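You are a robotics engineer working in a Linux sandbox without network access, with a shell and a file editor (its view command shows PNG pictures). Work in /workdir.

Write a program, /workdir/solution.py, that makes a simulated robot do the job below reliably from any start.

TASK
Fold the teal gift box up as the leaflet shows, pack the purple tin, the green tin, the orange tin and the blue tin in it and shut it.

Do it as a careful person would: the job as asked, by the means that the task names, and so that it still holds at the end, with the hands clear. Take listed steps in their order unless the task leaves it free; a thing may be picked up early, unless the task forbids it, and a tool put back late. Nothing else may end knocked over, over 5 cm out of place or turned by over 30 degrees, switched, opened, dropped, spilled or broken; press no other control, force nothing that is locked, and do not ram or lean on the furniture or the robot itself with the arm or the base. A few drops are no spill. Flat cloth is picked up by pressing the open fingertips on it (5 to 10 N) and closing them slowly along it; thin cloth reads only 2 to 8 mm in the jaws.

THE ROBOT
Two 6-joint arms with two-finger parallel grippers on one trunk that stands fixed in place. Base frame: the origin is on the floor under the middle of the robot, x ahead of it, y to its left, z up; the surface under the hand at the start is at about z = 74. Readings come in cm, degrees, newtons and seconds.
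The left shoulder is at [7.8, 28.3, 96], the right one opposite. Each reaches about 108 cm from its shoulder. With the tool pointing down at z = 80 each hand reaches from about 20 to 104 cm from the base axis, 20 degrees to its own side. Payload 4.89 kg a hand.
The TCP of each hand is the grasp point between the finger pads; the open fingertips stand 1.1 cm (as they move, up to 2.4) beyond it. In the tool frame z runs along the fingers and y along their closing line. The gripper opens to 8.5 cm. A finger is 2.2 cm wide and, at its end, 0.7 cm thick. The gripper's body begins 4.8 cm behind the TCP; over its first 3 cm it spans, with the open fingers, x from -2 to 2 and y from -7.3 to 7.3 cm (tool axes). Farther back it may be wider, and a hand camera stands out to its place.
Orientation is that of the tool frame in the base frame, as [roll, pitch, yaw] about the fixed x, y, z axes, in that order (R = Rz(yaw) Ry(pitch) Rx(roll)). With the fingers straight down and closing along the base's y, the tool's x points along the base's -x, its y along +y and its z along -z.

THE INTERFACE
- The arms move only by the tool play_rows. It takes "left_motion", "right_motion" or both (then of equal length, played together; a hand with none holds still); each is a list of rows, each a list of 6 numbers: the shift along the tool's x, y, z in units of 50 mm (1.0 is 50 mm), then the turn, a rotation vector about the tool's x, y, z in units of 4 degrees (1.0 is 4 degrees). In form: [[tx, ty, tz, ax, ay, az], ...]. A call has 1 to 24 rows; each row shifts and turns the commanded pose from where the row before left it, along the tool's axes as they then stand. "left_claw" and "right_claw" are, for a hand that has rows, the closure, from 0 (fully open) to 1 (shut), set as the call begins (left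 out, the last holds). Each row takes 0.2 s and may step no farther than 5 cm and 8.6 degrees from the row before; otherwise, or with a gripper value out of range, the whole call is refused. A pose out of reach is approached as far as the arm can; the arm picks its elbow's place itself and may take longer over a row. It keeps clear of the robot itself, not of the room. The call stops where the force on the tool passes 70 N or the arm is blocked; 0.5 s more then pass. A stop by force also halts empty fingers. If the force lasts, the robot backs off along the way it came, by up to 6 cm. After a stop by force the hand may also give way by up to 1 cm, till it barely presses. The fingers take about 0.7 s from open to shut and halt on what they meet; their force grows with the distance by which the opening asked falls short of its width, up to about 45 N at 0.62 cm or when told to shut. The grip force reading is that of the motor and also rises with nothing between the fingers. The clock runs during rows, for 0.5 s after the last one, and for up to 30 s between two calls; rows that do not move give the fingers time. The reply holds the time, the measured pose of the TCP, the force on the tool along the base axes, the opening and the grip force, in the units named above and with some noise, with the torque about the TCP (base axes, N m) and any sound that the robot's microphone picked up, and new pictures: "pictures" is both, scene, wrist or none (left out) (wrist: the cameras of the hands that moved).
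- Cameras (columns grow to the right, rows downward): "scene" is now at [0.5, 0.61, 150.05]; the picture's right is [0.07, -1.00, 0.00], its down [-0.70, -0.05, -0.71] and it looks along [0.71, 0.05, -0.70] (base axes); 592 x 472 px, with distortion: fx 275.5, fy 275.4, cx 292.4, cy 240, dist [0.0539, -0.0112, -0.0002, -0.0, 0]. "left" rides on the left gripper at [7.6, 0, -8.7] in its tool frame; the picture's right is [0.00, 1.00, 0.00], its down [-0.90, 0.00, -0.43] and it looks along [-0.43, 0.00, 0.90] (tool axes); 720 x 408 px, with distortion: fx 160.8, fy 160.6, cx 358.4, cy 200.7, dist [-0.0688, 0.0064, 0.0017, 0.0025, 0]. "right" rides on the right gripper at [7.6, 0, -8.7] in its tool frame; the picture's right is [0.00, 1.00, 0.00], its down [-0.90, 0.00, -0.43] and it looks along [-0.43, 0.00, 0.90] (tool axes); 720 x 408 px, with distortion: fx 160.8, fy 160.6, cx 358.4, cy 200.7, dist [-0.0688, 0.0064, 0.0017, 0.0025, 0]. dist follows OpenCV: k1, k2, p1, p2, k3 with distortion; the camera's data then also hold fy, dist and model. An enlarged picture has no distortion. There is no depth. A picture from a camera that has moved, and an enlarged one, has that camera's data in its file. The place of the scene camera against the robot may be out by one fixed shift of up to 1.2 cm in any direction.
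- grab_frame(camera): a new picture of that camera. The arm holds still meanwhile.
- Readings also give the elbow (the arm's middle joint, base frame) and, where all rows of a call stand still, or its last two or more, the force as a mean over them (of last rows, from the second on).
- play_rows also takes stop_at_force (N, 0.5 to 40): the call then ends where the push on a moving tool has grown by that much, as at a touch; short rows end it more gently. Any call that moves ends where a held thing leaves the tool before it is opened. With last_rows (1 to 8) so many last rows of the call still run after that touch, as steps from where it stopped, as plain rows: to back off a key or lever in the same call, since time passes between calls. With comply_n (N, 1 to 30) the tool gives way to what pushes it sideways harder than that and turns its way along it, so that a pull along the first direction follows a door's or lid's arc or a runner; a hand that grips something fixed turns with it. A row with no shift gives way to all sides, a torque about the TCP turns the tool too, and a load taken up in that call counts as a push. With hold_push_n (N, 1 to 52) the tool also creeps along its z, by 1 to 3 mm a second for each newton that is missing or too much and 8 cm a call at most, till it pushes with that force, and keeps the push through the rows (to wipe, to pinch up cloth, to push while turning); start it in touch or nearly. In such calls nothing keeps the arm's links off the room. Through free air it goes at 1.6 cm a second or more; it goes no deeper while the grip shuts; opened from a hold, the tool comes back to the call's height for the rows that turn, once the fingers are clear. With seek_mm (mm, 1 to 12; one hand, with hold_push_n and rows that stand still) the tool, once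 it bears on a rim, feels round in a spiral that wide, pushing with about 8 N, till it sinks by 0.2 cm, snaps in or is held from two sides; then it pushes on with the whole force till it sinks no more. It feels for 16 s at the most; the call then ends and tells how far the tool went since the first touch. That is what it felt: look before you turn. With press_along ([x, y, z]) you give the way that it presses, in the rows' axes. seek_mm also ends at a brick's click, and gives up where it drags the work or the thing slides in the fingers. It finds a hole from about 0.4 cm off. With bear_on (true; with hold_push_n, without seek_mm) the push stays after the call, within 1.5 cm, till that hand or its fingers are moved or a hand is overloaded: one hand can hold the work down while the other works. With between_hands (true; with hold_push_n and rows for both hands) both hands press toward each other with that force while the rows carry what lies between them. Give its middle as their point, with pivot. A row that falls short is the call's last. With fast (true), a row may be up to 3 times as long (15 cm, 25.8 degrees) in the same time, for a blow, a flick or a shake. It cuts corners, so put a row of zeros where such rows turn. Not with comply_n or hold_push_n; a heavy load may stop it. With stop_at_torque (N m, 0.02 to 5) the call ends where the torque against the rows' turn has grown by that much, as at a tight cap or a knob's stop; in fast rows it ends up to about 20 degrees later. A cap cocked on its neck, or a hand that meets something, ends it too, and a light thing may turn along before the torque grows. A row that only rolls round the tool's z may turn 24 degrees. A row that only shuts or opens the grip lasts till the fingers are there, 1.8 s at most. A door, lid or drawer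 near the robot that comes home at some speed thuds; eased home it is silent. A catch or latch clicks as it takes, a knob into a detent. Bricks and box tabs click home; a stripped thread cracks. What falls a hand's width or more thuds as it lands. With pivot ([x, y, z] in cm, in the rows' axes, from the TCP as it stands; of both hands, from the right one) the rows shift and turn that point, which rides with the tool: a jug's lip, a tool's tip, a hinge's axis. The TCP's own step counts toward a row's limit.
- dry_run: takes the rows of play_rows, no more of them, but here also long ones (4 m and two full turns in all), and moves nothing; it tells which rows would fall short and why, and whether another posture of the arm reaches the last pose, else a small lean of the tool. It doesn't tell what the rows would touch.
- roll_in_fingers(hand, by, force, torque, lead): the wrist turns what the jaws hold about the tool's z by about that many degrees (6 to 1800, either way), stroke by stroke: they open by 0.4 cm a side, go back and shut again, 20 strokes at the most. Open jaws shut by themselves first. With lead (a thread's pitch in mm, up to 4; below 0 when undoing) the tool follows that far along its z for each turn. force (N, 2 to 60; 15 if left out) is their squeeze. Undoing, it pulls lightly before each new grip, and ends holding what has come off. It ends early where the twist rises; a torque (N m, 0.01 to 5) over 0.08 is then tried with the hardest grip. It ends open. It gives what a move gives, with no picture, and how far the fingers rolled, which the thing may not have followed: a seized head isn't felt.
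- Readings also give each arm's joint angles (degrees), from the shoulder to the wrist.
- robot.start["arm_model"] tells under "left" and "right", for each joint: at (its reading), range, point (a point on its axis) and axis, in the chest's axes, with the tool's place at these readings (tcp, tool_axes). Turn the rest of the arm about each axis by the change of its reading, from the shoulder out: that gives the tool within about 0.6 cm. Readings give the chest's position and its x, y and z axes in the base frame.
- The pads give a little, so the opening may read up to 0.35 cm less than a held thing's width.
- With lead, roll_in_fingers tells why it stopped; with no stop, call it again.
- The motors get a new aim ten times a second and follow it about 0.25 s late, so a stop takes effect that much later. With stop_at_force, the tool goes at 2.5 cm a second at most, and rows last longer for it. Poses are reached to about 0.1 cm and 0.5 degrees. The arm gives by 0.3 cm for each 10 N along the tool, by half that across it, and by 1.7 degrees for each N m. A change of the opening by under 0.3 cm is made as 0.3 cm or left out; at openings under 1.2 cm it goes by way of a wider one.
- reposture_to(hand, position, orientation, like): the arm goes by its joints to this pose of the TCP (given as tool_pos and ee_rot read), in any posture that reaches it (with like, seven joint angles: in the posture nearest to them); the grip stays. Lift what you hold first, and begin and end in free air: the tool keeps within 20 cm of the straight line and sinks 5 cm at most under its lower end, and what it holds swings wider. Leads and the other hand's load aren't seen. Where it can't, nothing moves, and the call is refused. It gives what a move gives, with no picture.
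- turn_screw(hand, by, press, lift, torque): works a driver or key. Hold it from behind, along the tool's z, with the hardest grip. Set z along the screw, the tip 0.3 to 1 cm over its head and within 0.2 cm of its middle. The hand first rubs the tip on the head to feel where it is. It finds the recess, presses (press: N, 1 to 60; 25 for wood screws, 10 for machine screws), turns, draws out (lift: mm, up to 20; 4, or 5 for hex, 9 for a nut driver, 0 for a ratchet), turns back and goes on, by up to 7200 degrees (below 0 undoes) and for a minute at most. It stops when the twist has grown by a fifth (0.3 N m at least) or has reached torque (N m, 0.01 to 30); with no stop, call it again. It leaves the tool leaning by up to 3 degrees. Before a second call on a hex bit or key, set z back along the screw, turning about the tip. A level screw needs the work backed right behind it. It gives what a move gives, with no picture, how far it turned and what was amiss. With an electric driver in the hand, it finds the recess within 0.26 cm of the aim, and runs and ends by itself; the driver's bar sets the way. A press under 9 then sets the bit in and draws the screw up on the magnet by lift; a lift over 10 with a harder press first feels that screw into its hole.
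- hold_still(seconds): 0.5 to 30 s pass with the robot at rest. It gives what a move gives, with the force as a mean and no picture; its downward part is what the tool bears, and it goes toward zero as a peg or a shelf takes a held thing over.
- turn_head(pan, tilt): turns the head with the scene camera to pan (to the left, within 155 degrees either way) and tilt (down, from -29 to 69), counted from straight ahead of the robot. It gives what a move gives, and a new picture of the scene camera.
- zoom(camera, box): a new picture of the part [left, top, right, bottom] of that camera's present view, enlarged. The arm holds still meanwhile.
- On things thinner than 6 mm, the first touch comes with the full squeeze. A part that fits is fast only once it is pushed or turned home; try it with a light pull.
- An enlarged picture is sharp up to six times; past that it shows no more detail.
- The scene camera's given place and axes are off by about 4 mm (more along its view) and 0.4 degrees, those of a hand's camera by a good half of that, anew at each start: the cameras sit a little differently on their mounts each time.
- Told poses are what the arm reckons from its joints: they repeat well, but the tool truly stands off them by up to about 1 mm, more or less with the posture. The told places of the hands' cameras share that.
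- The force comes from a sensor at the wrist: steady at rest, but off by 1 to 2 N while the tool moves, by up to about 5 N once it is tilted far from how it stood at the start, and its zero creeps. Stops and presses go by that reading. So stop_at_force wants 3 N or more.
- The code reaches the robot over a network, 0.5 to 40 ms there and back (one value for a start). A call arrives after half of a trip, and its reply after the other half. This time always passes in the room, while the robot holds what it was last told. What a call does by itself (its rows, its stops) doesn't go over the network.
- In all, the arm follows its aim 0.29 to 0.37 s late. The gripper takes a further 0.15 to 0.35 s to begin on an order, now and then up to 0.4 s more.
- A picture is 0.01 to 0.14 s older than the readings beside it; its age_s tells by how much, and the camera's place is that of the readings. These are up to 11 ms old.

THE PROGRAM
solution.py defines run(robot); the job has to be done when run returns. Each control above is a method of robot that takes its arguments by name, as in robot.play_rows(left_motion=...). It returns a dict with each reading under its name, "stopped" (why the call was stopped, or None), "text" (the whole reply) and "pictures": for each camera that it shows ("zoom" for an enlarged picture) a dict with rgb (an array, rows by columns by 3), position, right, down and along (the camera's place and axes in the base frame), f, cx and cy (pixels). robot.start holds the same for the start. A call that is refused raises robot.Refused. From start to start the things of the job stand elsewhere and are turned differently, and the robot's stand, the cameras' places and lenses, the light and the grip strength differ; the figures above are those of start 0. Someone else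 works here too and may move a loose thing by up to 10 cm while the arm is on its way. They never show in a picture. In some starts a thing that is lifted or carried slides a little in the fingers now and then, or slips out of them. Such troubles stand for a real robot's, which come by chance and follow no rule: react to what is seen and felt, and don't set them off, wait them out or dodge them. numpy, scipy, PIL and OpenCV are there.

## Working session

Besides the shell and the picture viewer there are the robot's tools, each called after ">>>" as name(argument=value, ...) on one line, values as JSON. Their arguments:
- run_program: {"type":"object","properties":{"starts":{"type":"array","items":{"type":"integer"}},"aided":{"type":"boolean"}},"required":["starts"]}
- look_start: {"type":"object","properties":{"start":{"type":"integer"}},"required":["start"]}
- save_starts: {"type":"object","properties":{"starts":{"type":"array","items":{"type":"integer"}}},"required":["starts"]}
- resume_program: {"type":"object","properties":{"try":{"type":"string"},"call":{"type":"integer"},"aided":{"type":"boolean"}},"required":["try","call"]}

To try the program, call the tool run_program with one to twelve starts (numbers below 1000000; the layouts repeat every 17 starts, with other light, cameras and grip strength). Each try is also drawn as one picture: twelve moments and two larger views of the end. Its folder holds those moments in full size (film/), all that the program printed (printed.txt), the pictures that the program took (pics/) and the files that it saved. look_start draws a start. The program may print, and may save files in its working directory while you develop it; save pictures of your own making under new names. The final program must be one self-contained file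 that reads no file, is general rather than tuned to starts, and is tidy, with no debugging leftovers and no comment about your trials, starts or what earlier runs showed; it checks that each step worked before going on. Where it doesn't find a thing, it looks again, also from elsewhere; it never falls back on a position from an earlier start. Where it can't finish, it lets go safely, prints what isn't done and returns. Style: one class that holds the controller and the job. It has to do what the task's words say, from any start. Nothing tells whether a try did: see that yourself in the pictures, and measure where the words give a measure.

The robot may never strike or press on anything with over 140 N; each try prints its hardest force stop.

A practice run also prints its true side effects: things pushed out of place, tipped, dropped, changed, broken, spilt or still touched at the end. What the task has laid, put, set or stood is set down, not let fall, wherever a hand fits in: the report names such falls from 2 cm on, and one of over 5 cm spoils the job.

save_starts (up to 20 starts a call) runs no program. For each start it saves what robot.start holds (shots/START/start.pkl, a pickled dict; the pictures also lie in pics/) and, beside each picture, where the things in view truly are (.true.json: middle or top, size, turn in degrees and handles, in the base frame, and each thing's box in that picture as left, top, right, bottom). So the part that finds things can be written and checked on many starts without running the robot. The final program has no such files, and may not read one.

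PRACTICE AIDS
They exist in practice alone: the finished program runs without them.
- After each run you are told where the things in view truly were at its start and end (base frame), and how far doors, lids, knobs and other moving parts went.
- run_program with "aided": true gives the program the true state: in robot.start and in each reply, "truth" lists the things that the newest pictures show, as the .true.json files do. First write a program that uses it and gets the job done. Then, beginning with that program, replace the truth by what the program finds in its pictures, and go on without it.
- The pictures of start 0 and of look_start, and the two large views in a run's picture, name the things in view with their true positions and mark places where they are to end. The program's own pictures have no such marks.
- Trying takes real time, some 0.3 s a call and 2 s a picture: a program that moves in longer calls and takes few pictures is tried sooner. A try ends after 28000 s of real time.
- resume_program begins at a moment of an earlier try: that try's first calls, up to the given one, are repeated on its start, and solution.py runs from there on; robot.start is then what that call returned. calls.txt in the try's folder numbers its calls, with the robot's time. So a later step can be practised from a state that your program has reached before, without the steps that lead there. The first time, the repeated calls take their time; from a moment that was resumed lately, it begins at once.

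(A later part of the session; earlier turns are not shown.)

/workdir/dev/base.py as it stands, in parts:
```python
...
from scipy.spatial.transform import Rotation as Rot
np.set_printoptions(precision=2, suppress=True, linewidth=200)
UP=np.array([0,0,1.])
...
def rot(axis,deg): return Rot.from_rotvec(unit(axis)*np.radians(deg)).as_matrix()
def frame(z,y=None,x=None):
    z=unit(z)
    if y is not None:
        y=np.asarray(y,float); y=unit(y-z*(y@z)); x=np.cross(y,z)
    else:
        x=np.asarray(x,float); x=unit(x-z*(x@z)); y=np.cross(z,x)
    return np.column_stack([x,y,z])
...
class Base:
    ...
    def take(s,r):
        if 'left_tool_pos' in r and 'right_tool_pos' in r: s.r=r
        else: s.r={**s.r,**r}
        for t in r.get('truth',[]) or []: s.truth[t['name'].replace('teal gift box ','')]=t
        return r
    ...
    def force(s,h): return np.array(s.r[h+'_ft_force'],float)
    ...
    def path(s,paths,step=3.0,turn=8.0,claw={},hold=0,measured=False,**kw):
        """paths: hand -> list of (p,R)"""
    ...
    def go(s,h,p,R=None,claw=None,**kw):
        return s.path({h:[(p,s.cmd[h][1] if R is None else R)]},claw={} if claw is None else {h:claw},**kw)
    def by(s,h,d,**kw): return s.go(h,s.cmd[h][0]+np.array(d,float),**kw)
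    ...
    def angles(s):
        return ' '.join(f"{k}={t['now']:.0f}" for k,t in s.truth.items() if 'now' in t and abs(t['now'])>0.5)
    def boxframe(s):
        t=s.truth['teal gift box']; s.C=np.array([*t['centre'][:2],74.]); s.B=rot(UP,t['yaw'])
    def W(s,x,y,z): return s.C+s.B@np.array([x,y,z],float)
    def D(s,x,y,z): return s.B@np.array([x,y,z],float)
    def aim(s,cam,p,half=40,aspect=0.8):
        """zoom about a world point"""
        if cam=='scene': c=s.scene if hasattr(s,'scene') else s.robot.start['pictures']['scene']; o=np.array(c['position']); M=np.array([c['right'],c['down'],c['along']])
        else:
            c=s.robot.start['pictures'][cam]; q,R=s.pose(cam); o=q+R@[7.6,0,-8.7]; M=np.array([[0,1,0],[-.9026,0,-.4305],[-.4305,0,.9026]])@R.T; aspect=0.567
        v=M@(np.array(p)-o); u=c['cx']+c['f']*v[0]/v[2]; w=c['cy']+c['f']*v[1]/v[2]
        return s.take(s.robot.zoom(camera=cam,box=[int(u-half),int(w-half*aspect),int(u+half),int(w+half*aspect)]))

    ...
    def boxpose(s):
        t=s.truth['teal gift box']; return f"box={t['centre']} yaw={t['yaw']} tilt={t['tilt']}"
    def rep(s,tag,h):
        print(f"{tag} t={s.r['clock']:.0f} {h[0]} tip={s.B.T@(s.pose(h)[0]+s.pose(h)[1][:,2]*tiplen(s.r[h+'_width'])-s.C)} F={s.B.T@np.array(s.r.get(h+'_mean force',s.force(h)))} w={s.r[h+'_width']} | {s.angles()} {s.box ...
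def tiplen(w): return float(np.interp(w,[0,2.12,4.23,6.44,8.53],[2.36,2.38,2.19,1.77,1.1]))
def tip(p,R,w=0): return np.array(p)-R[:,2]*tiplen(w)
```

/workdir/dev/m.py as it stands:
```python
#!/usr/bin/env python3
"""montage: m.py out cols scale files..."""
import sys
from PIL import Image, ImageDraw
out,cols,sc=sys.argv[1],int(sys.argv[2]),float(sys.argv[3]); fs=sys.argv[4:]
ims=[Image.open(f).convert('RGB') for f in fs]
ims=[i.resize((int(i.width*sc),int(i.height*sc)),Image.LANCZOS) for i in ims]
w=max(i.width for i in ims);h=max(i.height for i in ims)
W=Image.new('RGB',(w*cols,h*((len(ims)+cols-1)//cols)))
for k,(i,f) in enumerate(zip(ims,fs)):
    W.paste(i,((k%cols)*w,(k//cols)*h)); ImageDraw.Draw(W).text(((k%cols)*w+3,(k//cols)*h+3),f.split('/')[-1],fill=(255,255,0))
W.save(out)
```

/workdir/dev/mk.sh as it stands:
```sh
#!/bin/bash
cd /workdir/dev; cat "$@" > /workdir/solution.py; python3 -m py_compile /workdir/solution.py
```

View /workdir/pics/m.png

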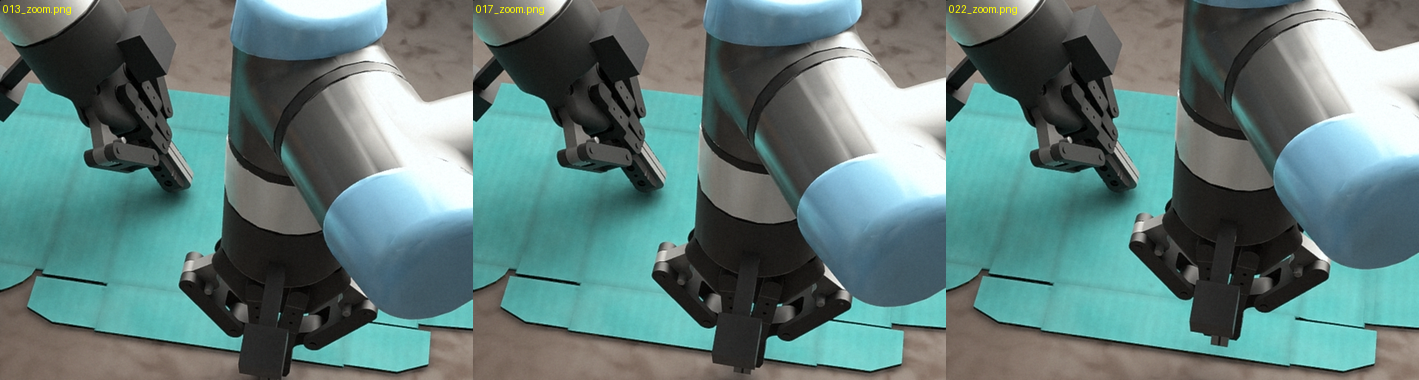

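>>> run_program(starts=[3], aided=true)

```text
start 3: the program ran to its end; ended at 65 s after 39 calls; force stops 0; side effects: wj box is still touched; picture: runs/007_start3/film.png
truly, at the start (base frame, cm): teal gift box middle [71.8, -8.5, 74.1], turned -13.0 degrees; purple tin middle [61.8, -35.0, 75.1], turned 94.0 degrees; teal gift box inside top [71.8, -8.3, 74.3], turned -13.0 degrees; green tin middle [78.5, 32.1, 75.1], turned -63.0 degrees; orange tin middle [86.6, -34.6, 75.1], turned -85.0 degrees; blue tin middle [89.0, 24.0, 75.1], turned -32.0 degrees; teal gift box left lid wing middle [67.7, 14.5, 74.1], turned to 0.0 degrees (shut 90.0, open 0.0); teal gift box lid flap middle [79.0, 21.6, 74.1], turned to 0.0 degrees (shut 90.0, open 0.0); teal gift box lid middle [76.7, 12.1, 74.1], turned to 0.0 degrees (shut 90.0, open 0.0); teal gift box left front ear middle [59.2, -16.8, 74.1], turned to -0.0 degrees (shut 90.0, open 0.0); teal gift box inner wall middle [68.1, -23.8, 74.1], turned to 0.0 degrees (shut 90.0, open 0.0); teal gift box wall top middle [68.7, -21.4, 74.1], turned to -0.0 degrees (shut 90.0, open 0.0); teal gift box front wall middle [69.3, -19.0, 74.1], turned to -0.0 degrees (shut 90.0, open 0.0); teal gift box left back ear middle [64.3, 4.4, 74.1], turned to 0.0 degrees (shut 90.0, open 0.0); teal gift box right lid wing middle [85.9, 10.2, 74.1], turned to 0.0 degrees (shut 90.0, open 0.0); teal gift box back wall middle [74.3, 2.0, 74.1], turned to -0.0 degrees (shut 90.0, open 0.0)
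truly, at the end (base frame, cm): teal gift box middle [72.0, -8.6, 74.1], turned -13.0 degrees; purple tin middle [61.8, -35.0, 75.1], turned 94.0 degrees; teal gift box inside top [72.1, -8.4, 74.3], turned -13.0 degrees; green tin middle [78.5, 32.1, 75.1], turned -63.0 degrees; orange tin middle [86.6, -34.6, 75.1], turned -85.0 degrees; blue tin middle [89.0, 24.0, 75.1], turned -32.0 degrees; teal gift box left side middle [62.0, -6.3, 74.2], turned to 0.6 degrees (shut 90.0, open 0.0); teal gift box right side middle [82.1, -10.9, 74.2], turned to 0.0 degrees (shut 90.0, open 0.0); teal gift box back wall middle [74.5, 2.0, 74.1], turned to 0.0 degrees (shut 90.0, open 0.0); teal gift box left front ear middle [59.5, -17.0, 74.2], turned to 0.0 degrees (shut 90.0, open 0.0); teal gift box front wall middle [69.6, -19.1, 74.1], turned to -0.0 degrees (shut 90.0, open 0.0); teal gift box right back ear middle [84.5, -0.4, 74.2], turned to 0.0 degrees (shut 90.0, open 0.0); teal gift box left back ear middle [64.4, 4.2, 74.2], turned to 0.0 degrees (shut 90.0, open 0.0); teal gift box wall top middle [69.1, -21.5, 74.1], turned to -0.0 degrees (shut 90.0, open 0.0); teal gift box right front ear middle [79.6, -21.6, 74.2], turned to -0.0 degrees (shut 90.0, open 0.0); teal gift box inner wall middle [68.5, -23.9, 74.1], turned to -0.0 degrees (shut 90.0, open 0.0)
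truly, parts that move: teal gift box left lid wing turns from 90 (shut) to 0 (open) degrees: 0 at the start, 0 to 0 on the way, 0 at the end; teal gift box lid flap turns from 90 (shut) to 0 (open) degrees: 0 at the start, 0 to 0 on the way, 0 at the end; teal gift box lid turns from 90 (shut) to 0 (open) degrees: 0 at the start, 0 to 0 on the way, 0 at the end; teal gift box left front ear turns from 90 (shut) to 0 (open) degrees: -0 at the start, -0 to -0 on the way, 0 at the end; teal gift box inner wall turns from 90 (shut) to 0 (open) degrees: 0 at the start, 0 to 0 on the way, -0 at the end; teal gift box wall top turns from 90 (shut) to 0 (open) degrees: -0 at the start, -0 to -0 on the way, -0 at the end; teal gift box front wall turns from 90 (shut) to 0 (open) degrees: -0 at the start, -0 to -0 on the way, -0 at the end; teal gift box left back ear turns from 90 (shut) to 0 (open) degrees: 0 at the start, 0 to 0 on the way, 0 at the end
0.01] F=[0.54 0.08 0.16] w=0.0 |  box=[71.7, -8.5, 74.1] yaw=-13.0 tilt=0
edge t=18 r tip=[-13.76  -2.01   0.01] F=[ 0.34 -0.3   0.01] w=0.0 |  box=[71.7, -8.5, 74.1] yaw=-13.0 tilt=0
edge t=19 r tip=[-13.76  -2.01   0.01] F=[ 0.33 -0.35  0.02] w=0.0 |  box=[71.7, -8.5, 74.1] yaw=-13.0 tilt=0
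edge t=21 r tip=[-13.66  -1.97   0.02] F=[ 0.45 -0.16  0.17] w=0.0 |  box=[71.7, -8.5, 74.1] yaw=-13.0 tilt=0
edge t=22 r tip=[-13.66  -1.97   0.02] F=[ 0.48 -0.13  0.15] w=0.0 |  box=[71.7, -8.5, 74.1] yaw=-13.0 tilt=0
edge t=24 r tip=[-13.58  -2.04   0.03] F=[-1.2   0.46  0.54] w=0.0 |  box=[71.7, -8.5, 74.1] yaw=-13.0 tilt=0
edge t=25 r tip=[-13.58  -2.04   0.03] F=[-1.57  0.3   0.49] w=0.0 |  box=[71.8, -8.5, 74.1] yaw=-13.0 tilt=0
edge t=26 r tip=[-13.53  -2.03   0.04] F=[-2.07 -0.53  0.85] w=0.0 |  box=[71.8, -8.5, 74.1] yaw=-13.0 tilt=0
edge t=28 r tip=[-13.48  -2.05   0.04] F=[-1.87 -0.46  0.82] w=0.0 |  box=[71.8, -8.5, 74.1] yaw=-13.0 tilt=0
edge t=29 r tip=[-13.46  -2.05   0.04] F=[-2.51 -0.7   0.74] w=0.0 |  box=[71.9, -8.5, 74.1] yaw=-13.0 tilt=0
edge t=31 r tip=[-13.46  -2.05   0.04] F=[-2.44 -0.67  0.69] w=0.0 |  box=[71.9, -8.5, 74.1] yaw=-13.0 tilt=0
edge t=32 r tip=[-13.33  -2.01   0.07] F=[-2.41 -0.39  1.08] w=0.0 |  box=[72.0, -8.5, 74.1] yaw=-13.0 tilt=0
edge t=34 r tip=[-13.33  -2.01   0.07] F=[-2.46 -0.37  1.18] w=0.0 |  box=[72.0, -8.5, 74.1] yaw=-13.0 tilt=0
a0 t=35 r tip=[-13.33  -2.01   0.07] F=[-2.46 -0.39  1.17] w=0.0 |  box=[72.0, -8.5, 74.1] yaw=-13.0 tilt=0
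a5 t=36 r tip=[-13.23  -2.01   0.4 ] F=[ 0.1   0.03 -0.07] w=0.0 | left side=1 box=[72.0, -8.6, 74.1] yaw=-13.0 tilt=0
a10 t=38 r tip=[-13.15  -1.98   0.79] F=[ 0.52 -0.2  -0.38] w=0.0 | left side=1 box=[72.0, -8.6, 74.1] yaw=-13.0 tilt=0
a20 t=39 r tip=[-12.96  -2.01   1.52] F=[ 0.43 -0.2  -0.17] w=0.0 | left side=1 box=[72.0, -8.6, 74.1] yaw=-13.0 tilt=0
a30 t=40 r tip=[-12.69  -2.06   2.21] F=[ 0.4   0.4  -0.15] w=0.0 | left side=1 box=[72.0, -8.6, 74.1] yaw=-13.0 tilt=0
a45 t=42 r tip=[-11.93  -2.     2.2 ] F=[0.05 0.38 0.01] w=0.0 | left side=1 box=[72.0, -8.6, 74.1] yaw=-13.0 tilt=0
a60 t=44 r tip=[-11.09  -2.02   2.66] F=[ 0.1   0.03 -0.09] w=0.0 | left side=1 box=[72.0, -8.6, 74.1] yaw=-13.0 tilt=0
a75 t=45 r tip=[-10.01  -2.02   2.97] F=[0.42 0.1  0.06] w=0.0 | left side=1 box=[72.0, -8.6, 74.1] yaw=-13.0 tilt=0
a90 t=47 r tip=[-8.85 -2.    3.08] F=[ 0.71 -0.07  0.11] w=0.0 | left side=1 box=[72.0, -8.6, 74.1] yaw=-13.0 tilt=0
left side=1
left side=1
left side=1
left side=1
```

```bash
cd /workdir && head -3 runs/007_start3/printed.txt;  dev/m.py pics/m.png 2 1 $(ls runs/007_start3/pics/*zoom.png | head -2)
```

```text
hold t=11 l tip=[2.02 0.03 0.77] F=[-2.01  0.33 17.65] w=6.61 |  box=[71.8, -8.5, 74.1] yaw=-13.0 tilt=0
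table t=15 r tip=[-14.17  -1.99   0.01] F=[0.54 0.08 0.16] w=0.0 |  box=[71.7, -8.5, 74.1] yaw=-13.0 tilt=0
edge t=18 r tip=[-13.76  -2.01   0.01] F=[ 0.34 -0.3   0.01] w=0.0 |  box=[71.7, -8.5, 74.1] yaw=-13.0 tilt=0
```

View /workdir/pics/m.png

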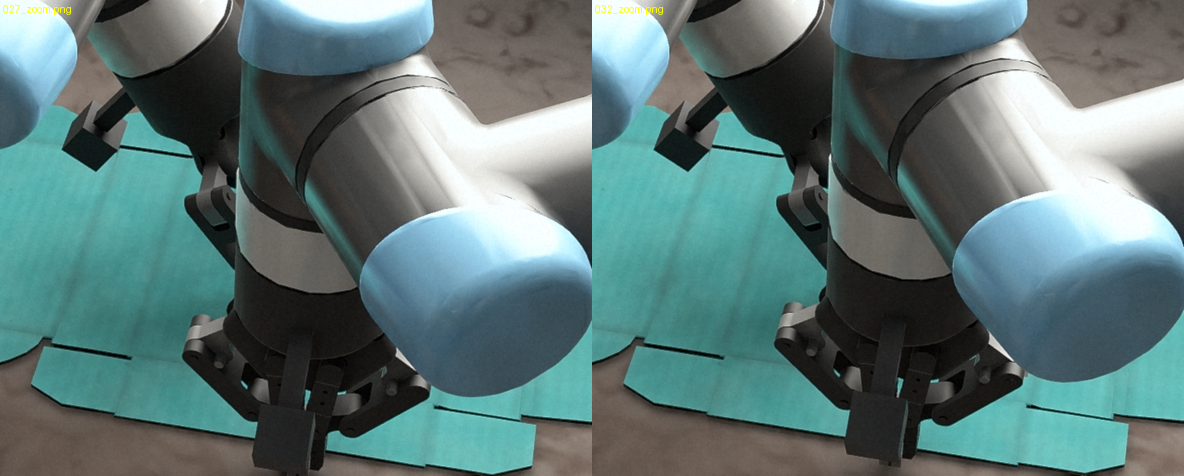

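```bash
cd /workdir/dev; python3 - <<'EOF'
s=open('base.py').read()
s=s.replace("""w={s.r[h+'_width']} | {s.angles()}""","""w={s.r[h+'_width']} oF={s.B.T@s.force('left' if h=='right' else 'right')} | {s.angles()}""")
s=s.replace("box={t['centre']} yaw={t['yaw']} tilt={t['tilt']}","{t['centre']} {t['yaw']} {t['tilt']}")
s=s.replace("precision=2","precision=2,floatmode='fixed'")
open('base.py','w').write(s)
EOF
cat > e2.py <<'EOF'
def run(robot):
    b=Base(robot); b.boxframe(); W,D=b.W,b.D
    RL=rot(D(1,0,0),-30)@frame([0,0,-1],x=D(0,1,0))
    b.go('left',tip(W(2,0,6),RL,6.4),RL,claw=.25)
    RR=frame([0,0,-1],x=D(-1,0,0))
    b.go('right',tip(W(-14.2,-2,6),RR),RR,claw=1)
    b.go('left',tip(W(2,0,1.5),RL,6.4)); b.by('left',[0,0,-2],step=.2,stop_at_force=4); b.by('left',[0,0,-1.0],hold=2); b.rep('hold','left')
    b.go('right',tip(W(-14.2,-2,1),RR));b.by('right',[0,0,-2],step=.2,stop_at_force=4); b.by('right',[0,0,.06],hold=2); b.rep('table','right')
    b.rep('hold','left')
    r=b.take(robot.play_rows(left_motion=[[0]*6]*8,hold_push_n=25,bear_on=True,press_along=list(map(float,RL.T@[0,0,-1])))); b.rep('bear','left'); print(r['text'].split('\n')[-1])
    b.by('right',D(.55,0,0))
    for i in range(6):
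        b.by('right',D(.1,0,0),hold=3); b.rep('edge','right')
        if b.force('right')@D(-1,0,0)>6: break
    b.rep('hold','left')
    p0=b.cmd['right'][0].copy()
    L=4.35
    for a in (1,2,3,4,6,8,10,20,30,45,60,75,90):
        r=np.radians(a)
        b.go('right',p0+D(L*(1-np.cos(r)),0,L*np.sin(r)*(1 if a<45 else 0.7)),hold=2,step=.5); b.rep(f'a{a}','right')
    b.by('right',D(-4,0,0),hold=2); print(b.angles())
    for i in range(3): b.take(robot.hold_still(seconds=5)); print(b.angles())
EOF
./mk.sh base.py e2.py
```

```text
(no output)
```

>>> run_program(starts=[3], aided=true)

```text
start 3: the program ran to its end; ended at 58 s after 30 calls; force stops 0; side effects: wj box is still touched; picture: runs/008_start3/film.png
truly, at the start (base frame, cm): teal gift box middle [71.8, -8.5, 74.1], turned -13.0 degrees; purple tin middle [61.8, -35.0, 75.1], turned 94.0 degrees; teal gift box inside top [71.8, -8.3, 74.3], turned -13.0 degrees; green tin middle [78.5, 32.1, 75.1], turned -63.0 degrees; orange tin middle [86.6, -34.6, 75.1], turned -85.0 degrees; blue tin middle [89.0, 24.0, 75.1], turned -32.0 degrees; teal gift box left lid wing middle [67.7, 14.5, 74.1], turned to 0.0 degrees (shut 90.0, open 0.0); teal gift box lid flap middle [79.0, 21.6, 74.1], turned to 0.0 degrees (shut 90.0, open 0.0); teal gift box lid middle [76.7, 12.1, 74.1], turned to 0.0 degrees (shut 90.0, open 0.0); teal gift box left front ear middle [59.2, -16.8, 74.1], turned to -0.0 degrees (shut 90.0, open 0.0); teal gift box inner wall middle [68.1, -23.8, 74.1], turned to 0.0 degrees (shut 90.0, open 0.0); teal gift box wall top middle [68.7, -21.4, 74.1], turned to -0.0 degrees (shut 90.0, open 0.0); teal gift box front wall middle [69.3, -19.0, 74.1],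 turned to -0.0 degrees (shut 90.0, open 0.0); teal gift box left back ear middle [64.3, 4.4, 74.1], turned to 0.0 degrees (shut 90.0, open 0.0); teal gift box right lid wing middle [85.9, 10.2, 74.1], turned to 0.0 degrees (shut 90.0, open 0.0); teal gift box back wall middle [74.3, 2.0, 74.1], turned to -0.0 degrees (shut 90.0, open 0.0)
truly, at the end (base frame, cm): teal gift box middle [71.7, -8.5, 74.1], turned -13.0 degrees; purple tin middle [61.8, -35.0, 75.1], turned 94.0 degrees; teal gift box inside top [71.8, -8.3, 74.3], turned -13.0 degrees; green tin middle [78.5, 32.1, 75.1], turned -63.0 degrees; orange tin middle [86.6, -34.6, 75.1], turned -85.0 degrees; blue tin middle [89.0, 24.0, 75.1], turned -32.0 degrees; teal gift box left side middle [61.7, -6.1, 74.2], turned to 0.9 degrees (shut 90.0, open 0.0); teal gift box right side middle [81.8, -10.9, 74.1], turned to 0.1 degrees (shut 90.0, open 0.0); teal gift box back wall middle [74.3, 2.0, 74.1], turned to 0.1 degrees (shut 90.0, open 0.0); teal gift box left front ear middle [59.1, -16.8, 74.2], turned to -0.0 degrees (shut 90.0, open 0.0); teal gift box front wall middle [69.2, -19.0, 74.1], turned to 0.0 degrees (shut 90.0, open 0.0); teal gift box right back ear middle [84.2, -0.4, 74.2], turned to 0.1 degrees (shut 90.0, open 0.0); teal gift box left back ear middle [64.2, 4.4, 74.2], turned to 0.1 degrees (shut 90.0, open 0.0); teal gift box right front ear middle [79.2, -21.6, 74.2], turned to -0.0 degrees (shut 90.0, open 0.0); teal gift box wall top middle [68.6, -21.4, 74.2], turned to -0.0 degrees (shut 90.0, open 0.0); teal gift box inner wall middle [68.1, -23.8, 74.2], turned to -0.0 degrees (shut 90.0, open 0.0)
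truly, parts that move: teal gift box left lid wing turns from 90 (shut) to 0 (open) degrees: 0 at the start, 0 to 0 on the way, 0 at the end; teal gift box lid flap turns from 90 (shut) to 0 (open) degrees: 0 at the start, 0 to 0 on the way, 0 at the end; teal gift box lid turns from 90 (shut) to 0 (open) degrees: 0 at the start, 0 to 0 on the way, 0 at the end; teal gift box left front ear turns from 90 (shut) to 0 (open) degrees: -0 at the start, -0 to -0 on the way, -0 at the end; teal gift box inner wall turns from 90 (shut) to 0 (open) degrees: 0 at the start, 0 to 0 on the way, -0 at the end; teal gift box wall top turns from 90 (shut) to 0 (open) degrees: -0 at the start, -0 to -0 on the way, -0 at the end; teal gift box front wall turns from 90 (shut) to 0 (open) degrees: -0 at the start, -0 to -0 on the way, 0 at the end; teal gift box left back ear turns from 90 (shut) to 0 (open) degrees: 0 at the start, 0 to 0.1 on the way, 0.1 at the end
 0.19] w=0.0 oF=[0.51 1.35 3.80] |  [71.6, -8.5, 74.1] -14.0 0
hold t=15 l tip=[2.10 0.01 0.82] F=[0.87 1.46 3.74] w=6.44 oF=[ 0.41 -0.01 -0.10] |  [71.6, -8.5, 74.1] -14.0 0
bear t=17 l tip=[2.18 0.01 0.76] F=[-1.90  0.81 21.34] w=6.61 oF=[ 0.73 -0.04 -0.10] |  [71.6, -8.5, 74.1] -14.0 0
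head pan, tilt: [-1.4, 47.4]
edge t=19 r tip=[-13.71  -2.03   0.05] F=[-1.40 -0.21 -0.04] w=0.0 oF=[-1.74  1.75 24.40] |  [71.6, -8.5, 74.1] -14.0 0
edge t=21 r tip=[-13.71  -2.03   0.04] F=[-5.14  1.32  1.83] w=0.0 oF=[-1.48  1.51 24.40] |  [71.6, -8.5, 74.1] -14.0 0
edge t=22 r tip=[-13.70  -2.04   0.06] F=[-6.87  0.94  0.45] w=0.0 oF=[-0.79  1.66 24.20] |  [71.7, -8.5, 74.1] -13.0 0
hold t=22 l tip=[2.21 0.02 0.77] F=[-1.05  1.37 24.12] w=6.61 oF=[-6.27  0.91  0.00] |  [71.7, -8.5, 74.1] -13.0 0
a1 t=24 r tip=[-13.70  -2.05   0.06] F=[-6.57  0.79  0.40] w=0.0 oF=[-0.75  1.47 24.20] |  [71.7, -8.5, 74.1] -13.0 0
a2 t=25 r tip=[-13.66  -2.04   0.11] F=[-6.83 -1.28 -0.34] w=0.0 oF=[-0.92  1.33 23.90] | left side=1 [71.7, -8.5, 74.1] -13.0 0
a3 t=26 r tip=[-13.64  -2.05   0.16] F=[-7.04  0.76 -0.57] w=0.0 oF=[-0.37  1.15 23.90] | left side=2 [71.7, -8.5, 74.1] -13.0 0
a4 t=27 r tip=[-13.63  -2.07   0.21] F=[-7.02 -1.50 -0.76] w=0.0 oF=[-0.29  1.27 24.00] | left side=2 [71.7, -8.5, 74.1] -13.0 0
a6 t=28 r tip=[-13.62  -2.04   0.43] F=[-6.23 -0.89 -1.17] w=0.0 oF=[-0.31  1.36 23.90] | left side=4 [71.7, -8.5, 74.1] -13.0 0
a8 t=30 r tip=[-13.35  -2.05   0.64] F=[-0.96 -0.02 -0.22] w=0.0 oF=[-0.75  1.47 24.00] | left side=1 [71.7, -8.5, 74.1] -13.0 0
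a10 t=31 r tip=[-13.34  -2.02   0.81] F=[ 0.35 -0.43 -0.36] w=0.0 oF=[-0.80  1.25 24.20] | left side=1 [71.7, -8.5, 74.1] -13.0 0
a20 t=32 r tip=[-13.18  -2.07   1.60] F=[0.38 0.22 0.07] w=0.0 oF=[-0.90  1.23 24.00] | left side=1 [71.7, -8.5, 74.1] -13.0 0
a30 t=34 r tip=[-12.84  -2.07   2.23] F=[0.73 0.11 0.03] w=0.0 oF=[-0.51  1.32 24.20] | left side=1 [71.7, -8.5, 74.1] -13.0 0
a45 t=35 r tip=[-12.16  -2.02   2.19] F=[0.35 0.62 0.12] w=0.0 oF=[-0.70  1.27 24.00] | left side=1 [71.7, -8.5, 74.1] -13.0 0
a60 t=37 r tip=[-11.23  -2.08   2.71] F=[ 0.44 -0.02  0.16] w=0.0 oF=[-0.80  1.25 24.30] | left side=1 [71.7, -8.5, 74.1] -13.0 0
a75 t=39 r tip=[-10.17  -2.06   3.01] F=[ 0.48 -0.07 -0.40] w=0.0 oF=[-0.70  1.27 24.20] | left side=1 [71.7, -8.5, 74.1] -13.0 0
a90 t=40 r tip=[-9.03 -2.00  3.15] F=[0.32 0.32 0.06] w=0.0 oF=[-0.94  1.42 24.10] | left side=1 [71.7, -8.5, 74.1] -13.0 0
left side=1
left side=1
left side=1
left side=1
```

```bash
cd /workdir && head -14 $(ls -d runs/* | tail -1)/printed.txt
```

```text
hold t=10 l tip=[2.05 0.04 0.76] F=[-2.35  0.43 17.73] w=6.61 oF=[ 0.85 -0.11  0.30] |  [71.8, -8.5, 74.1] -13.0 0
table t=15 r tip=[-14.24  -2.03  -0.02] F=[0.49 0.08 0.19] w=0.0 oF=[0.51 1.35 3.80] |  [71.6, -8.5, 74.1] -14.0 0
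hold t=15 l tip=[2.10 0.01 0.82] F=[0.87 1.46 3.74] w=6.44 oF=[ 0.41 -0.01 -0.10] |  [71.6, -8.5, 74.1] -14.0 0
bear t=17 l tip=[2.18 0.01 0.76] F=[-1.90  0.81 21.34] w=6.61 oF=[ 0.73 -0.04 -0.10] |  [71.6, -8.5, 74.1] -14.0 0
head pan, tilt: [-1.4, 47.4]
edge t=19 r tip=[-13.71  -2.03   0.05] F=[-1.40 -0.21 -0.04] w=0.0 oF=[-1.74  1.75 24.40] |  [71.6, -8.5, 74.1] -14.0 0
edge t=21 r tip=[-13.71  -2.03   0.04] F=[-5.14  1.32  1.83] w=0.0 oF=[-1.48  1.51 24.40] |  [71.6, -8.5, 74.1] -14.0 0
edge t=22 r tip=[-13.70  -2.04   0.06] F=[-6.87  0.94  0.45] w=0.0 oF=[-0.79  1.66 24.20] |  [71.7, -8.5, 74.1] -13.0 0
hold t=22 l tip=[2.21 0.02 0.77] F=[-1.05  1.37 24.12] w=6.61 oF=[-6.27  0.91  0.00] |  [71.7, -8.5, 74.1] -13.0 0
a1 t=24 r tip=[-13.70  -2.05   0.06] F=[-6.57  0.79  0.40] w=0.0 oF=[-0.75  1.47 24.20] |  [71.7, -8.5, 74.1] -13.0 0
a2 t=25 r tip=[-13.66  -2.04   0.11] F=[-6.83 -1.28 -0.34] w=0.0 oF=[-0.92  1.33 23.90] | left side=1 [71.7, -8.5, 74.1] -13.0 0
a3 t=26 r tip=[-13.64  -2.05   0.16] F=[-7.04  0.76 -0.57] w=0.0 oF=[-0.37  1.15 23.90] | left side=2 [71.7, -8.5, 74.1] -13.0 0
a4 t=27 r tip=[-13.63  -2.07   0.21] F=[-7.02 -1.50 -0.76] w=0.0 oF=[-0.29  1.27 24.00] | left side=2 [71.7, -8.5, 74.1] -13.0 0
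a6 t=28 r tip=[-13.62  -2.04   0.43] F=[-6.23 -0.89 -1.17] w=0.0 oF=[-0.31  1.36 23.90] | left side=4 [71.7, -8.5, 74.1] -13.0 0
```

```bash
cd /workdir/dev; cat >> base.py <<'EOF'
def bear(b,h,n,rows=6):
    R=b.cmd[h][1]
    r=b.take(b.robot.play_rows(**{h+'_motion':[[0]*6]*rows},hold_push_n=n,bear_on=True,press_along=list(map(float,R.T@[0,0,-1]))))
    return r
EOF
cat > e2.py <<'EOF'
def run(robot):
    b=Base(robot); b.boxframe(); W,D=b.W,b.D
    RL=rot(D(1,0,0),-30)@frame([0,0,-1],x=D(0,1,0))
    b.go('left',tip(W(2,0,6),RL,6.4),RL,claw=.25)
    RR=frame([0,0,-1],x=D(-1,0,0))
    b.go('right',tip(W(-14.2,-2,6),RR),RR,claw=1)
    b.go('right',tip(W(-14.2,-2,1),RR));b.by('right',[0,0,-2],step=.2,stop_at_force=4); b.by('right',[0,0,-.04],hold=2); b.rep('table','right')
    b.go('left',tip(W(2,0,1.5),RL,6.4)); b.by('left',[0,0,-2],step=.2,stop_at_force=4)
    bear(b,'left',25); b.rep('bear','left')
    b.by('right',D(.55,0,0))
    for i in range(8):
        b.by('right',D(.1,0,0),hold=2); b.rep('edge','right')
        if b.force('right')@D(-1,0,0)>9: break
    p0=b.cmd['right'][0].copy()
    L=4.35
    b.path({'right':[(p0+D(L*(1-np.cos(r)),0,L*np.sin(r)),RR) for r in np.radians([4,10,17,24,30])]},hold=2); b.rep('arc','right')
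    b.aim('scene',W(0,0,2),50)
    b.by('right',D(-2,0,0),hold=2); b.rep('off','right')
    b.take(robot.hold_still(seconds=5)); print(b.angles())
    # push on with a leaning finger
    R2=rot(D(0,1,0),-20)@RR
    b.go('right',tip(W(-15,-2,2),R2),R2); b.go('right',tip(W(-15,-2,0.6),R2))
    for x in (-13.5,-12.5,-12,-11.5,-11,-10.5,-10,-9.5):
        b.go('right',tip(W(x,-2,0.6),R2),hold=3); b.rep('push','right')
        if x in(-12,-11,-10,-9.5):
            b.go('right',tip(W(-14,-2,0.6),R2),hold=3); b.rep('   off','right')
    for i in range(3): b.take(robot.hold_still(seconds=5)); print(b.angles())
EOF
./mk.sh base.py e2.py
```

```text
(no output)
```

>>> run_program(starts=[3], aided=true)

```text
start 3: the program ran to its end; ended at 72 s after 37 calls; force stops 0; side effects: wj box is still touched; picture: runs/009_start3/film.png
truly, at the start (base frame, cm): teal gift box middle [71.8, -8.5, 74.1], turned -13.0 degrees; purple tin middle [61.8, -35.0, 75.1], turned 94.0 degrees; teal gift box inside top [71.8, -8.3, 74.3], turned -13.0 degrees; green tin middle [78.5, 32.1, 75.1], turned -63.0 degrees; orange tin middle [86.6, -34.6, 75.1], turned -85.0 degrees; blue tin middle [89.0, 24.0, 75.1], turned -32.0 degrees; teal gift box left lid wing middle [67.7, 14.5, 74.1], turned to 0.0 degrees (shut 90.0, open 0.0); teal gift box lid flap middle [79.0, 21.6, 74.1], turned to 0.0 degrees (shut 90.0, open 0.0); teal gift box lid middle [76.7, 12.1, 74.1], turned to 0.0 degrees (shut 90.0, open 0.0); teal gift box left front ear middle [59.2, -16.8, 74.1], turned to -0.0 degrees (shut 90.0, open 0.0); teal gift box inner wall middle [68.1, -23.8, 74.1], turned to 0.0 degrees (shut 90.0, open 0.0); teal gift box wall top middle [68.7, -21.4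, 74.1], turned to -0.0 degrees (shut 90.0, open 0.0); teal gift box front wall middle [69.3, -19.0, 74.1], turned to -0.0 degrees (shut 90.0, open 0.0); teal gift box left back ear middle [64.3, 4.4, 74.1], turned to 0.0 degrees (shut 90.0, open 0.0); teal gift box right lid wing middle [85.9, 10.2, 74.1], turned to 0.0 degrees (shut 90.0, open 0.0); teal gift box back wall middle [74.3, 2.0, 74.1], turned to -0.0 degrees (shut 90.0, open 0.0)
truly, at the end (base frame, cm): teal gift box middle [72.1, -8.5, 74.1], turned -13.0 degrees; purple tin middle [61.8, -35.0, 75.1], turned 94.0 degrees; teal gift box inside top [72.2, -8.4, 74.3], turned -13.0 degrees; green tin middle [78.5, 32.1, 75.1], turned -63.0 degrees; orange tin middle [86.6, -34.6, 75.1], turned -85.0 degrees; blue tin middle [89.0, 24.0, 75.1], turned -32.0 degrees; teal gift box left side middle [62.1, -6.2, 74.1], turned to 0.0 degrees (shut 90.0, open 0.0); teal gift box right side middle [82.2, -10.9, 74.1], turned to 0.1 degrees (shut 90.0, open 0.0); teal gift box back wall middle [74.6, 2.0, 74.1], turned to 0.1 degrees (shut 90.0, open 0.0); teal gift box left front ear middle [59.6, -16.9, 74.2], turned to 0.3 degrees (shut 90.0, open 0.0); teal gift box front wall middle [69.7, -19.1, 74.2], turned to 0.0 degrees (shut 90.0, open 0.0); teal gift box right back ear middle [84.6, -0.4, 74.2], turned to 0.1 degrees (shut 90.0, open 0.0); teal gift box left back ear middle [64.6, 4.3, 74.2], turned to 0.7 degrees (shut 90.0, open 0.0); teal gift box wall top middle [69.1, -21.5, 74.2], turned to -0.0 degrees (shut 90.0, open 0.0); teal gift box right front ear middle [79.6, -21.6, 74.2], turned to 0.0 degrees (shut 90.0, open 0.0); teal gift box inner wall middle [68.5, -23.9, 74.2], turned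 to -0.0 degrees (shut 90.0, open 0.0)
truly, parts that move: teal gift box left lid wing turns from 90 (shut) to 0 (open) degrees: 0 at the start, 0 to 0 on the way, 0 at the end; teal gift box lid flap turns from 90 (shut) to 0 (open) degrees: 0 at the start, 0 to 0 on the way, 0 at the end; teal gift box lid turns from 90 (shut) to 0 (open) degrees: 0 at the start, 0 to 0 on the way, 0 at the end; teal gift box left front ear turns from 90 (shut) to 0 (open) degrees: -0 at the start, -0 to 0.3 on the way, 0.3 at the end; teal gift box inner wall turns from 90 (shut) to 0 (open) degrees: 0 at the start, 0 to 0 on the way, -0 at the end; teal gift box wall top turns from 90 (shut) to 0 (open) degrees: -0 at the start, -0 to -0 on the way, -0 at the end; teal gift box front wall turns from 90 (shut) to 0 (open) degrees: -0 at the start, -0 to -0 on the way, 0 at the end; teal gift box left back ear turns from 90 (shut) to 0 (open) degrees: 0 at the start, 0 to 0.7 on the way, 0.7 at the end
[71.8, -8.5, 74.1] -13.0 0
edge t=19 r tip=[-13.57  -2.00   0.00] F=[-3.35  0.96  0.95] w=0.0 oF=[-3.04 -0.60 25.70] |  [71.8, -8.5, 74.1] -13.0 0
edge t=21 r tip=[-13.56  -1.99   0.01] F=[-5.18 -0.67  0.89] w=0.0 oF=[-3.07 -0.50 25.80] |  [71.8, -8.5, 74.1] -13.0 0
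edge t=22 r tip=[-13.54  -2.00   0.01] F=[-6.01  1.04  0.57] w=0.0 oF=[-2.63 -0.61 25.70] |  [71.8, -8.5, 74.1] -13.0 0
edge t=23 r tip=[-13.49  -2.02   0.01] F=[-7.94  0.44  1.01] w=0.0 oF=[-3.09  0.93 25.40] |  [71.9, -8.5, 74.1] -13.0 0
edge t=24 r tip=[-13.44  -2.04   0.02] F=[-8.10  0.29  1.04] w=0.0 oF=[-0.98  0.70 24.90] |  [71.9, -8.5, 74.1] -13.0 0
edge t=26 r tip=[-13.35  -2.04   0.02] F=[-10.38  -0.59   1.83] w=0.0 oF=[ 0.49  0.52 25.00] |  [72.0, -8.5, 74.1] -13.0 0
arc t=28 r tip=[-12.29  -1.96   2.23] F=[0.62 0.44 0.07] w=0.0 oF=[ 0.28  0.58 25.00] |  [72.0, -8.5, 74.1] -13.0 0
off t=29 r tip=[-14.36  -2.01   2.21] F=[0.40 0.16 0.14] w=0.0 oF=[ 0.06  0.63 25.20] |  [72.0, -8.5, 74.1] -13.0 0

push t=38 r tip=[-13.50  -2.00   0.67] F=[ 0.47  0.09 -0.40] w=0.0 oF=[-0.25  0.66 25.10] |  [72.0, -8.5, 74.1] -13.0 0
push t=39 r tip=[-12.49  -2.00   0.68] F=[ 0.74  0.17 -0.62] w=0.0 oF=[ 0.11  0.85 25.20] |  [72.0, -8.5, 74.1] -13.0 0
push t=41 r tip=[-12.03  -1.98   0.69] F=[ 0.61  0.28 -0.34] w=0.0 oF=[-0.13  0.58 25.10] |  [72.0, -8.5, 74.1] -13.0 0
   off t=42 r tip=[-14.01  -1.96   0.65] F=[ 0.95  0.01 -0.21] w=0.0 oF=[-0.13  0.58 25.10] |  [72.0, -8.5, 74.1] -13.0 0
push t=44 r tip=[-11.50  -1.95   0.65] F=[ 0.69  0.02 -0.43] w=0.0 oF=[-0.11  0.49 25.20] |  [72.0, -8.5, 74.1] -13.0 0
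push t=45 r tip=[-11.02  -1.98   0.67] F=[ 0.69  0.10 -0.52] w=0.0 oF=[-0.33  0.54 25.20] |  [72.0, -8.5, 74.1] -13.0 0
   off t=47 r tip=[-14.03  -1.98   0.66] F=[ 0.62 -0.35 -0.68] w=0.0 oF=[-0.18  0.78 24.90] |  [72.0, -8.5, 74.1] -13.0 0
push t=48 r tip=[-10.56  -1.97   0.64] F=[0.52 0.33 0.56] w=0.0 oF=[-0.16  0.68 25.00] |  [72.0, -8.5, 74.1] -13.0 0
push t=51 r tip=[-10.04  -1.95   0.65] F=[0.24 0.16 0.59] w=0.0 oF=[ 0.04  0.73 25.00] |  [72.0, -8.5, 74.1] -13.0 0
   off t=52 r tip=[-13.93  -2.04   0.62] F=[ 0.75 -0.10 -0.09] w=0.0 oF=[-0.23  0.56 25.30] |  [72.0, -8.5, 74.1] -13.0 0
push t=54 r tip=[-9.48 -1.99  0.63] F=[-1.10  0.29  2.82] w=0.0 oF=[ 0.89  1.03 24.30] | left back ear=1 [72.1, -8.5, 74.1] -13.0 0
   off t=56 r tip=[-13.97  -2.00   0.56] F=[ 0.69  0.26 -0.29] w=0.0 oF=[ 0.91  0.93 24.50] | left back ear=1 [72.1, -8.5, 74.1] -13.0 0
left back ear=1
left back ear=1
left back ear=1
```

```bash
cd /workdir && head -12 $(ls -d runs/* | tail -1)/printed.txt
```

```text
table t=11 r tip=[-14.16  -2.01   0.01] F=[ 0.57 -0.18  0.17] w=0.0 oF=[1.35 0.82 0.60] |  [71.8, -8.5, 74.1] -13.0 0
bear t=16 l tip=[2.05 0.06 0.77] F=[-2.95 -0.18 21.59] w=6.64 oF=[ 0.65 -0.16 -0.10] |  [71.8, -8.5, 74.1] -13.0 0
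edge t=18 r tip=[-13.59  -1.98   0.05] F=[-0.09 -0.11  0.29] w=0.0 oF=[-3.50 -0.40 26.10] |  [71.8, -8.5, 74.1] -13.0 0
edge t=19 r tip=[-13.57  -2.00   0.00] F=[-3.35  0.96  0.95] w=0.0 oF=[-3.04 -0.60 25.70] |  [71.8, -8.5, 74.1] -13.0 0
edge t=21 r tip=[-13.56  -1.99   0.01] F=[-5.18 -0.67  0.89] w=0.0 oF=[-3.07 -0.50 25.80] |  [71.8, -8.5, 74.1] -13.0 0
edge t=22 r tip=[-13.54  -2.00   0.01] F=[-6.01  1.04  0.57] w=0.0 oF=[-2.63 -0.61 25.70] |  [71.8, -8.5, 74.1] -13.0 0
edge t=23 r tip=[-13.49  -2.02   0.01] F=[-7.94  0.44  1.01] w=0.0 oF=[-3.09  0.93 25.40] |  [71.9, -8.5, 74.1] -13.0 0
edge t=24 r tip=[-13.44  -2.04   0.02] F=[-8.10  0.29  1.04] w=0.0 oF=[-0.98  0.70 24.90] |  [71.9, -8.5, 74.1] -13.0 0
edge t=26 r tip=[-13.35  -2.04   0.02] F=[-10.38  -0.59   1.83] w=0.0 oF=[ 0.49  0.52 25.00] |  [72.0, -8.5, 74.1] -13.0 0
arc t=28 r tip=[-12.29  -1.96   2.23] F=[0.62 0.44 0.07] w=0.0 oF=[ 0.28  0.58 25.00] |  [72.0, -8.5, 74.1] -13.0 0
off t=29 r tip=[-14.36  -2.01   2.21] F=[0.40 0.16 0.14] w=0.0 oF=[ 0.06  0.63 25.20] |  [72.0, -8.5, 74.1] -13.0 0
```

```bash
cd /workdir/dev; cat > e2.py <<'EOF'
def run(robot):
    b=Base(robot); b.boxframe(); W,D=b.W,b.D
    RL=rot(D(1,0,0),-35)@frame([0,0,-1],x=D(0,1,0))
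    b.go('left',tip(W(1,2,6),RL,6.4),RL,claw=.25)
    RR=rot(D(0,1,0),-4)@rot(D(1,0,0),0)@frame([0,0,-1],x=D(0,-1,0))
    w=6.44; sg=np.sign(RR[:,1]@D(-1,0,0))
    def pad(p): return tip(p,RR,w)-sg*RR[:,1]*w/2
    b.go('right',pad(W(-13.1,-5,6)),RR,claw=.25)
    b.go('right',pad(W(-13.1,-5,1)),RR);b.by('right',[0,0,-2],step=.2,stop_at_force=4); b.by('right',[0,0,-.04],hold=2); b.rep('table','right')
    b.go('left',tip(W(1,2,1.5),RL,6.4)); b.by('left',[0,0,-2],step=.2,stop_at_force=4)
    bear(b,'left',25); b.rep('bear','left')
    b.by('right',D(.55,0,0))
    for i in range(8):
        b.by('right',D(.1,0,0),hold=2); b.rep('edge','right')
        if b.force('right')@D(-1,0,0)>7: break
    p0=b.cmd['right'][0].copy()
    L=4.35
    for a in (2,4,6,9,12,16,20,25,30,40):
        r=np.radians(a)
        b.go('right',p0+D(L*(1-np.cos(r)),0,L*np.sin(r)),hold=2,step=.5); b.rep(f'a{a}','right')
    b.by('right',D(-1.5,0,0),hold=2); b.rep('off','right')
    b.take(robot.hold_still(seconds=5)); print(b.angles())
    # friction of the tip on the card and on the table
    b.by('right',[0,0,4]); R=frame([0,0,-1],x=D(0,-1,0))
    for p in (W(-3,-11,1),W(0,-21,1)):
        b.go('right',tip(p+[0,0,4],R),R,claw=1); b.go('right',tip(p,R),hold=2)
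        z=0.27 if p is not None and abs((b.B.T@(p-b.C))[1]+11)<.1 else 0
        b.by('right',[0,0,z-1-.2],step=.3,hold=2); b.rep('press','right')
        for i in range(3): b.by('right',D(.5,0,0),step=.1); b.rep('slide','right')
        b.by('right',[0,0,4])
EOF
./mk.sh base.py e2.py
```

```text
(no output)
```

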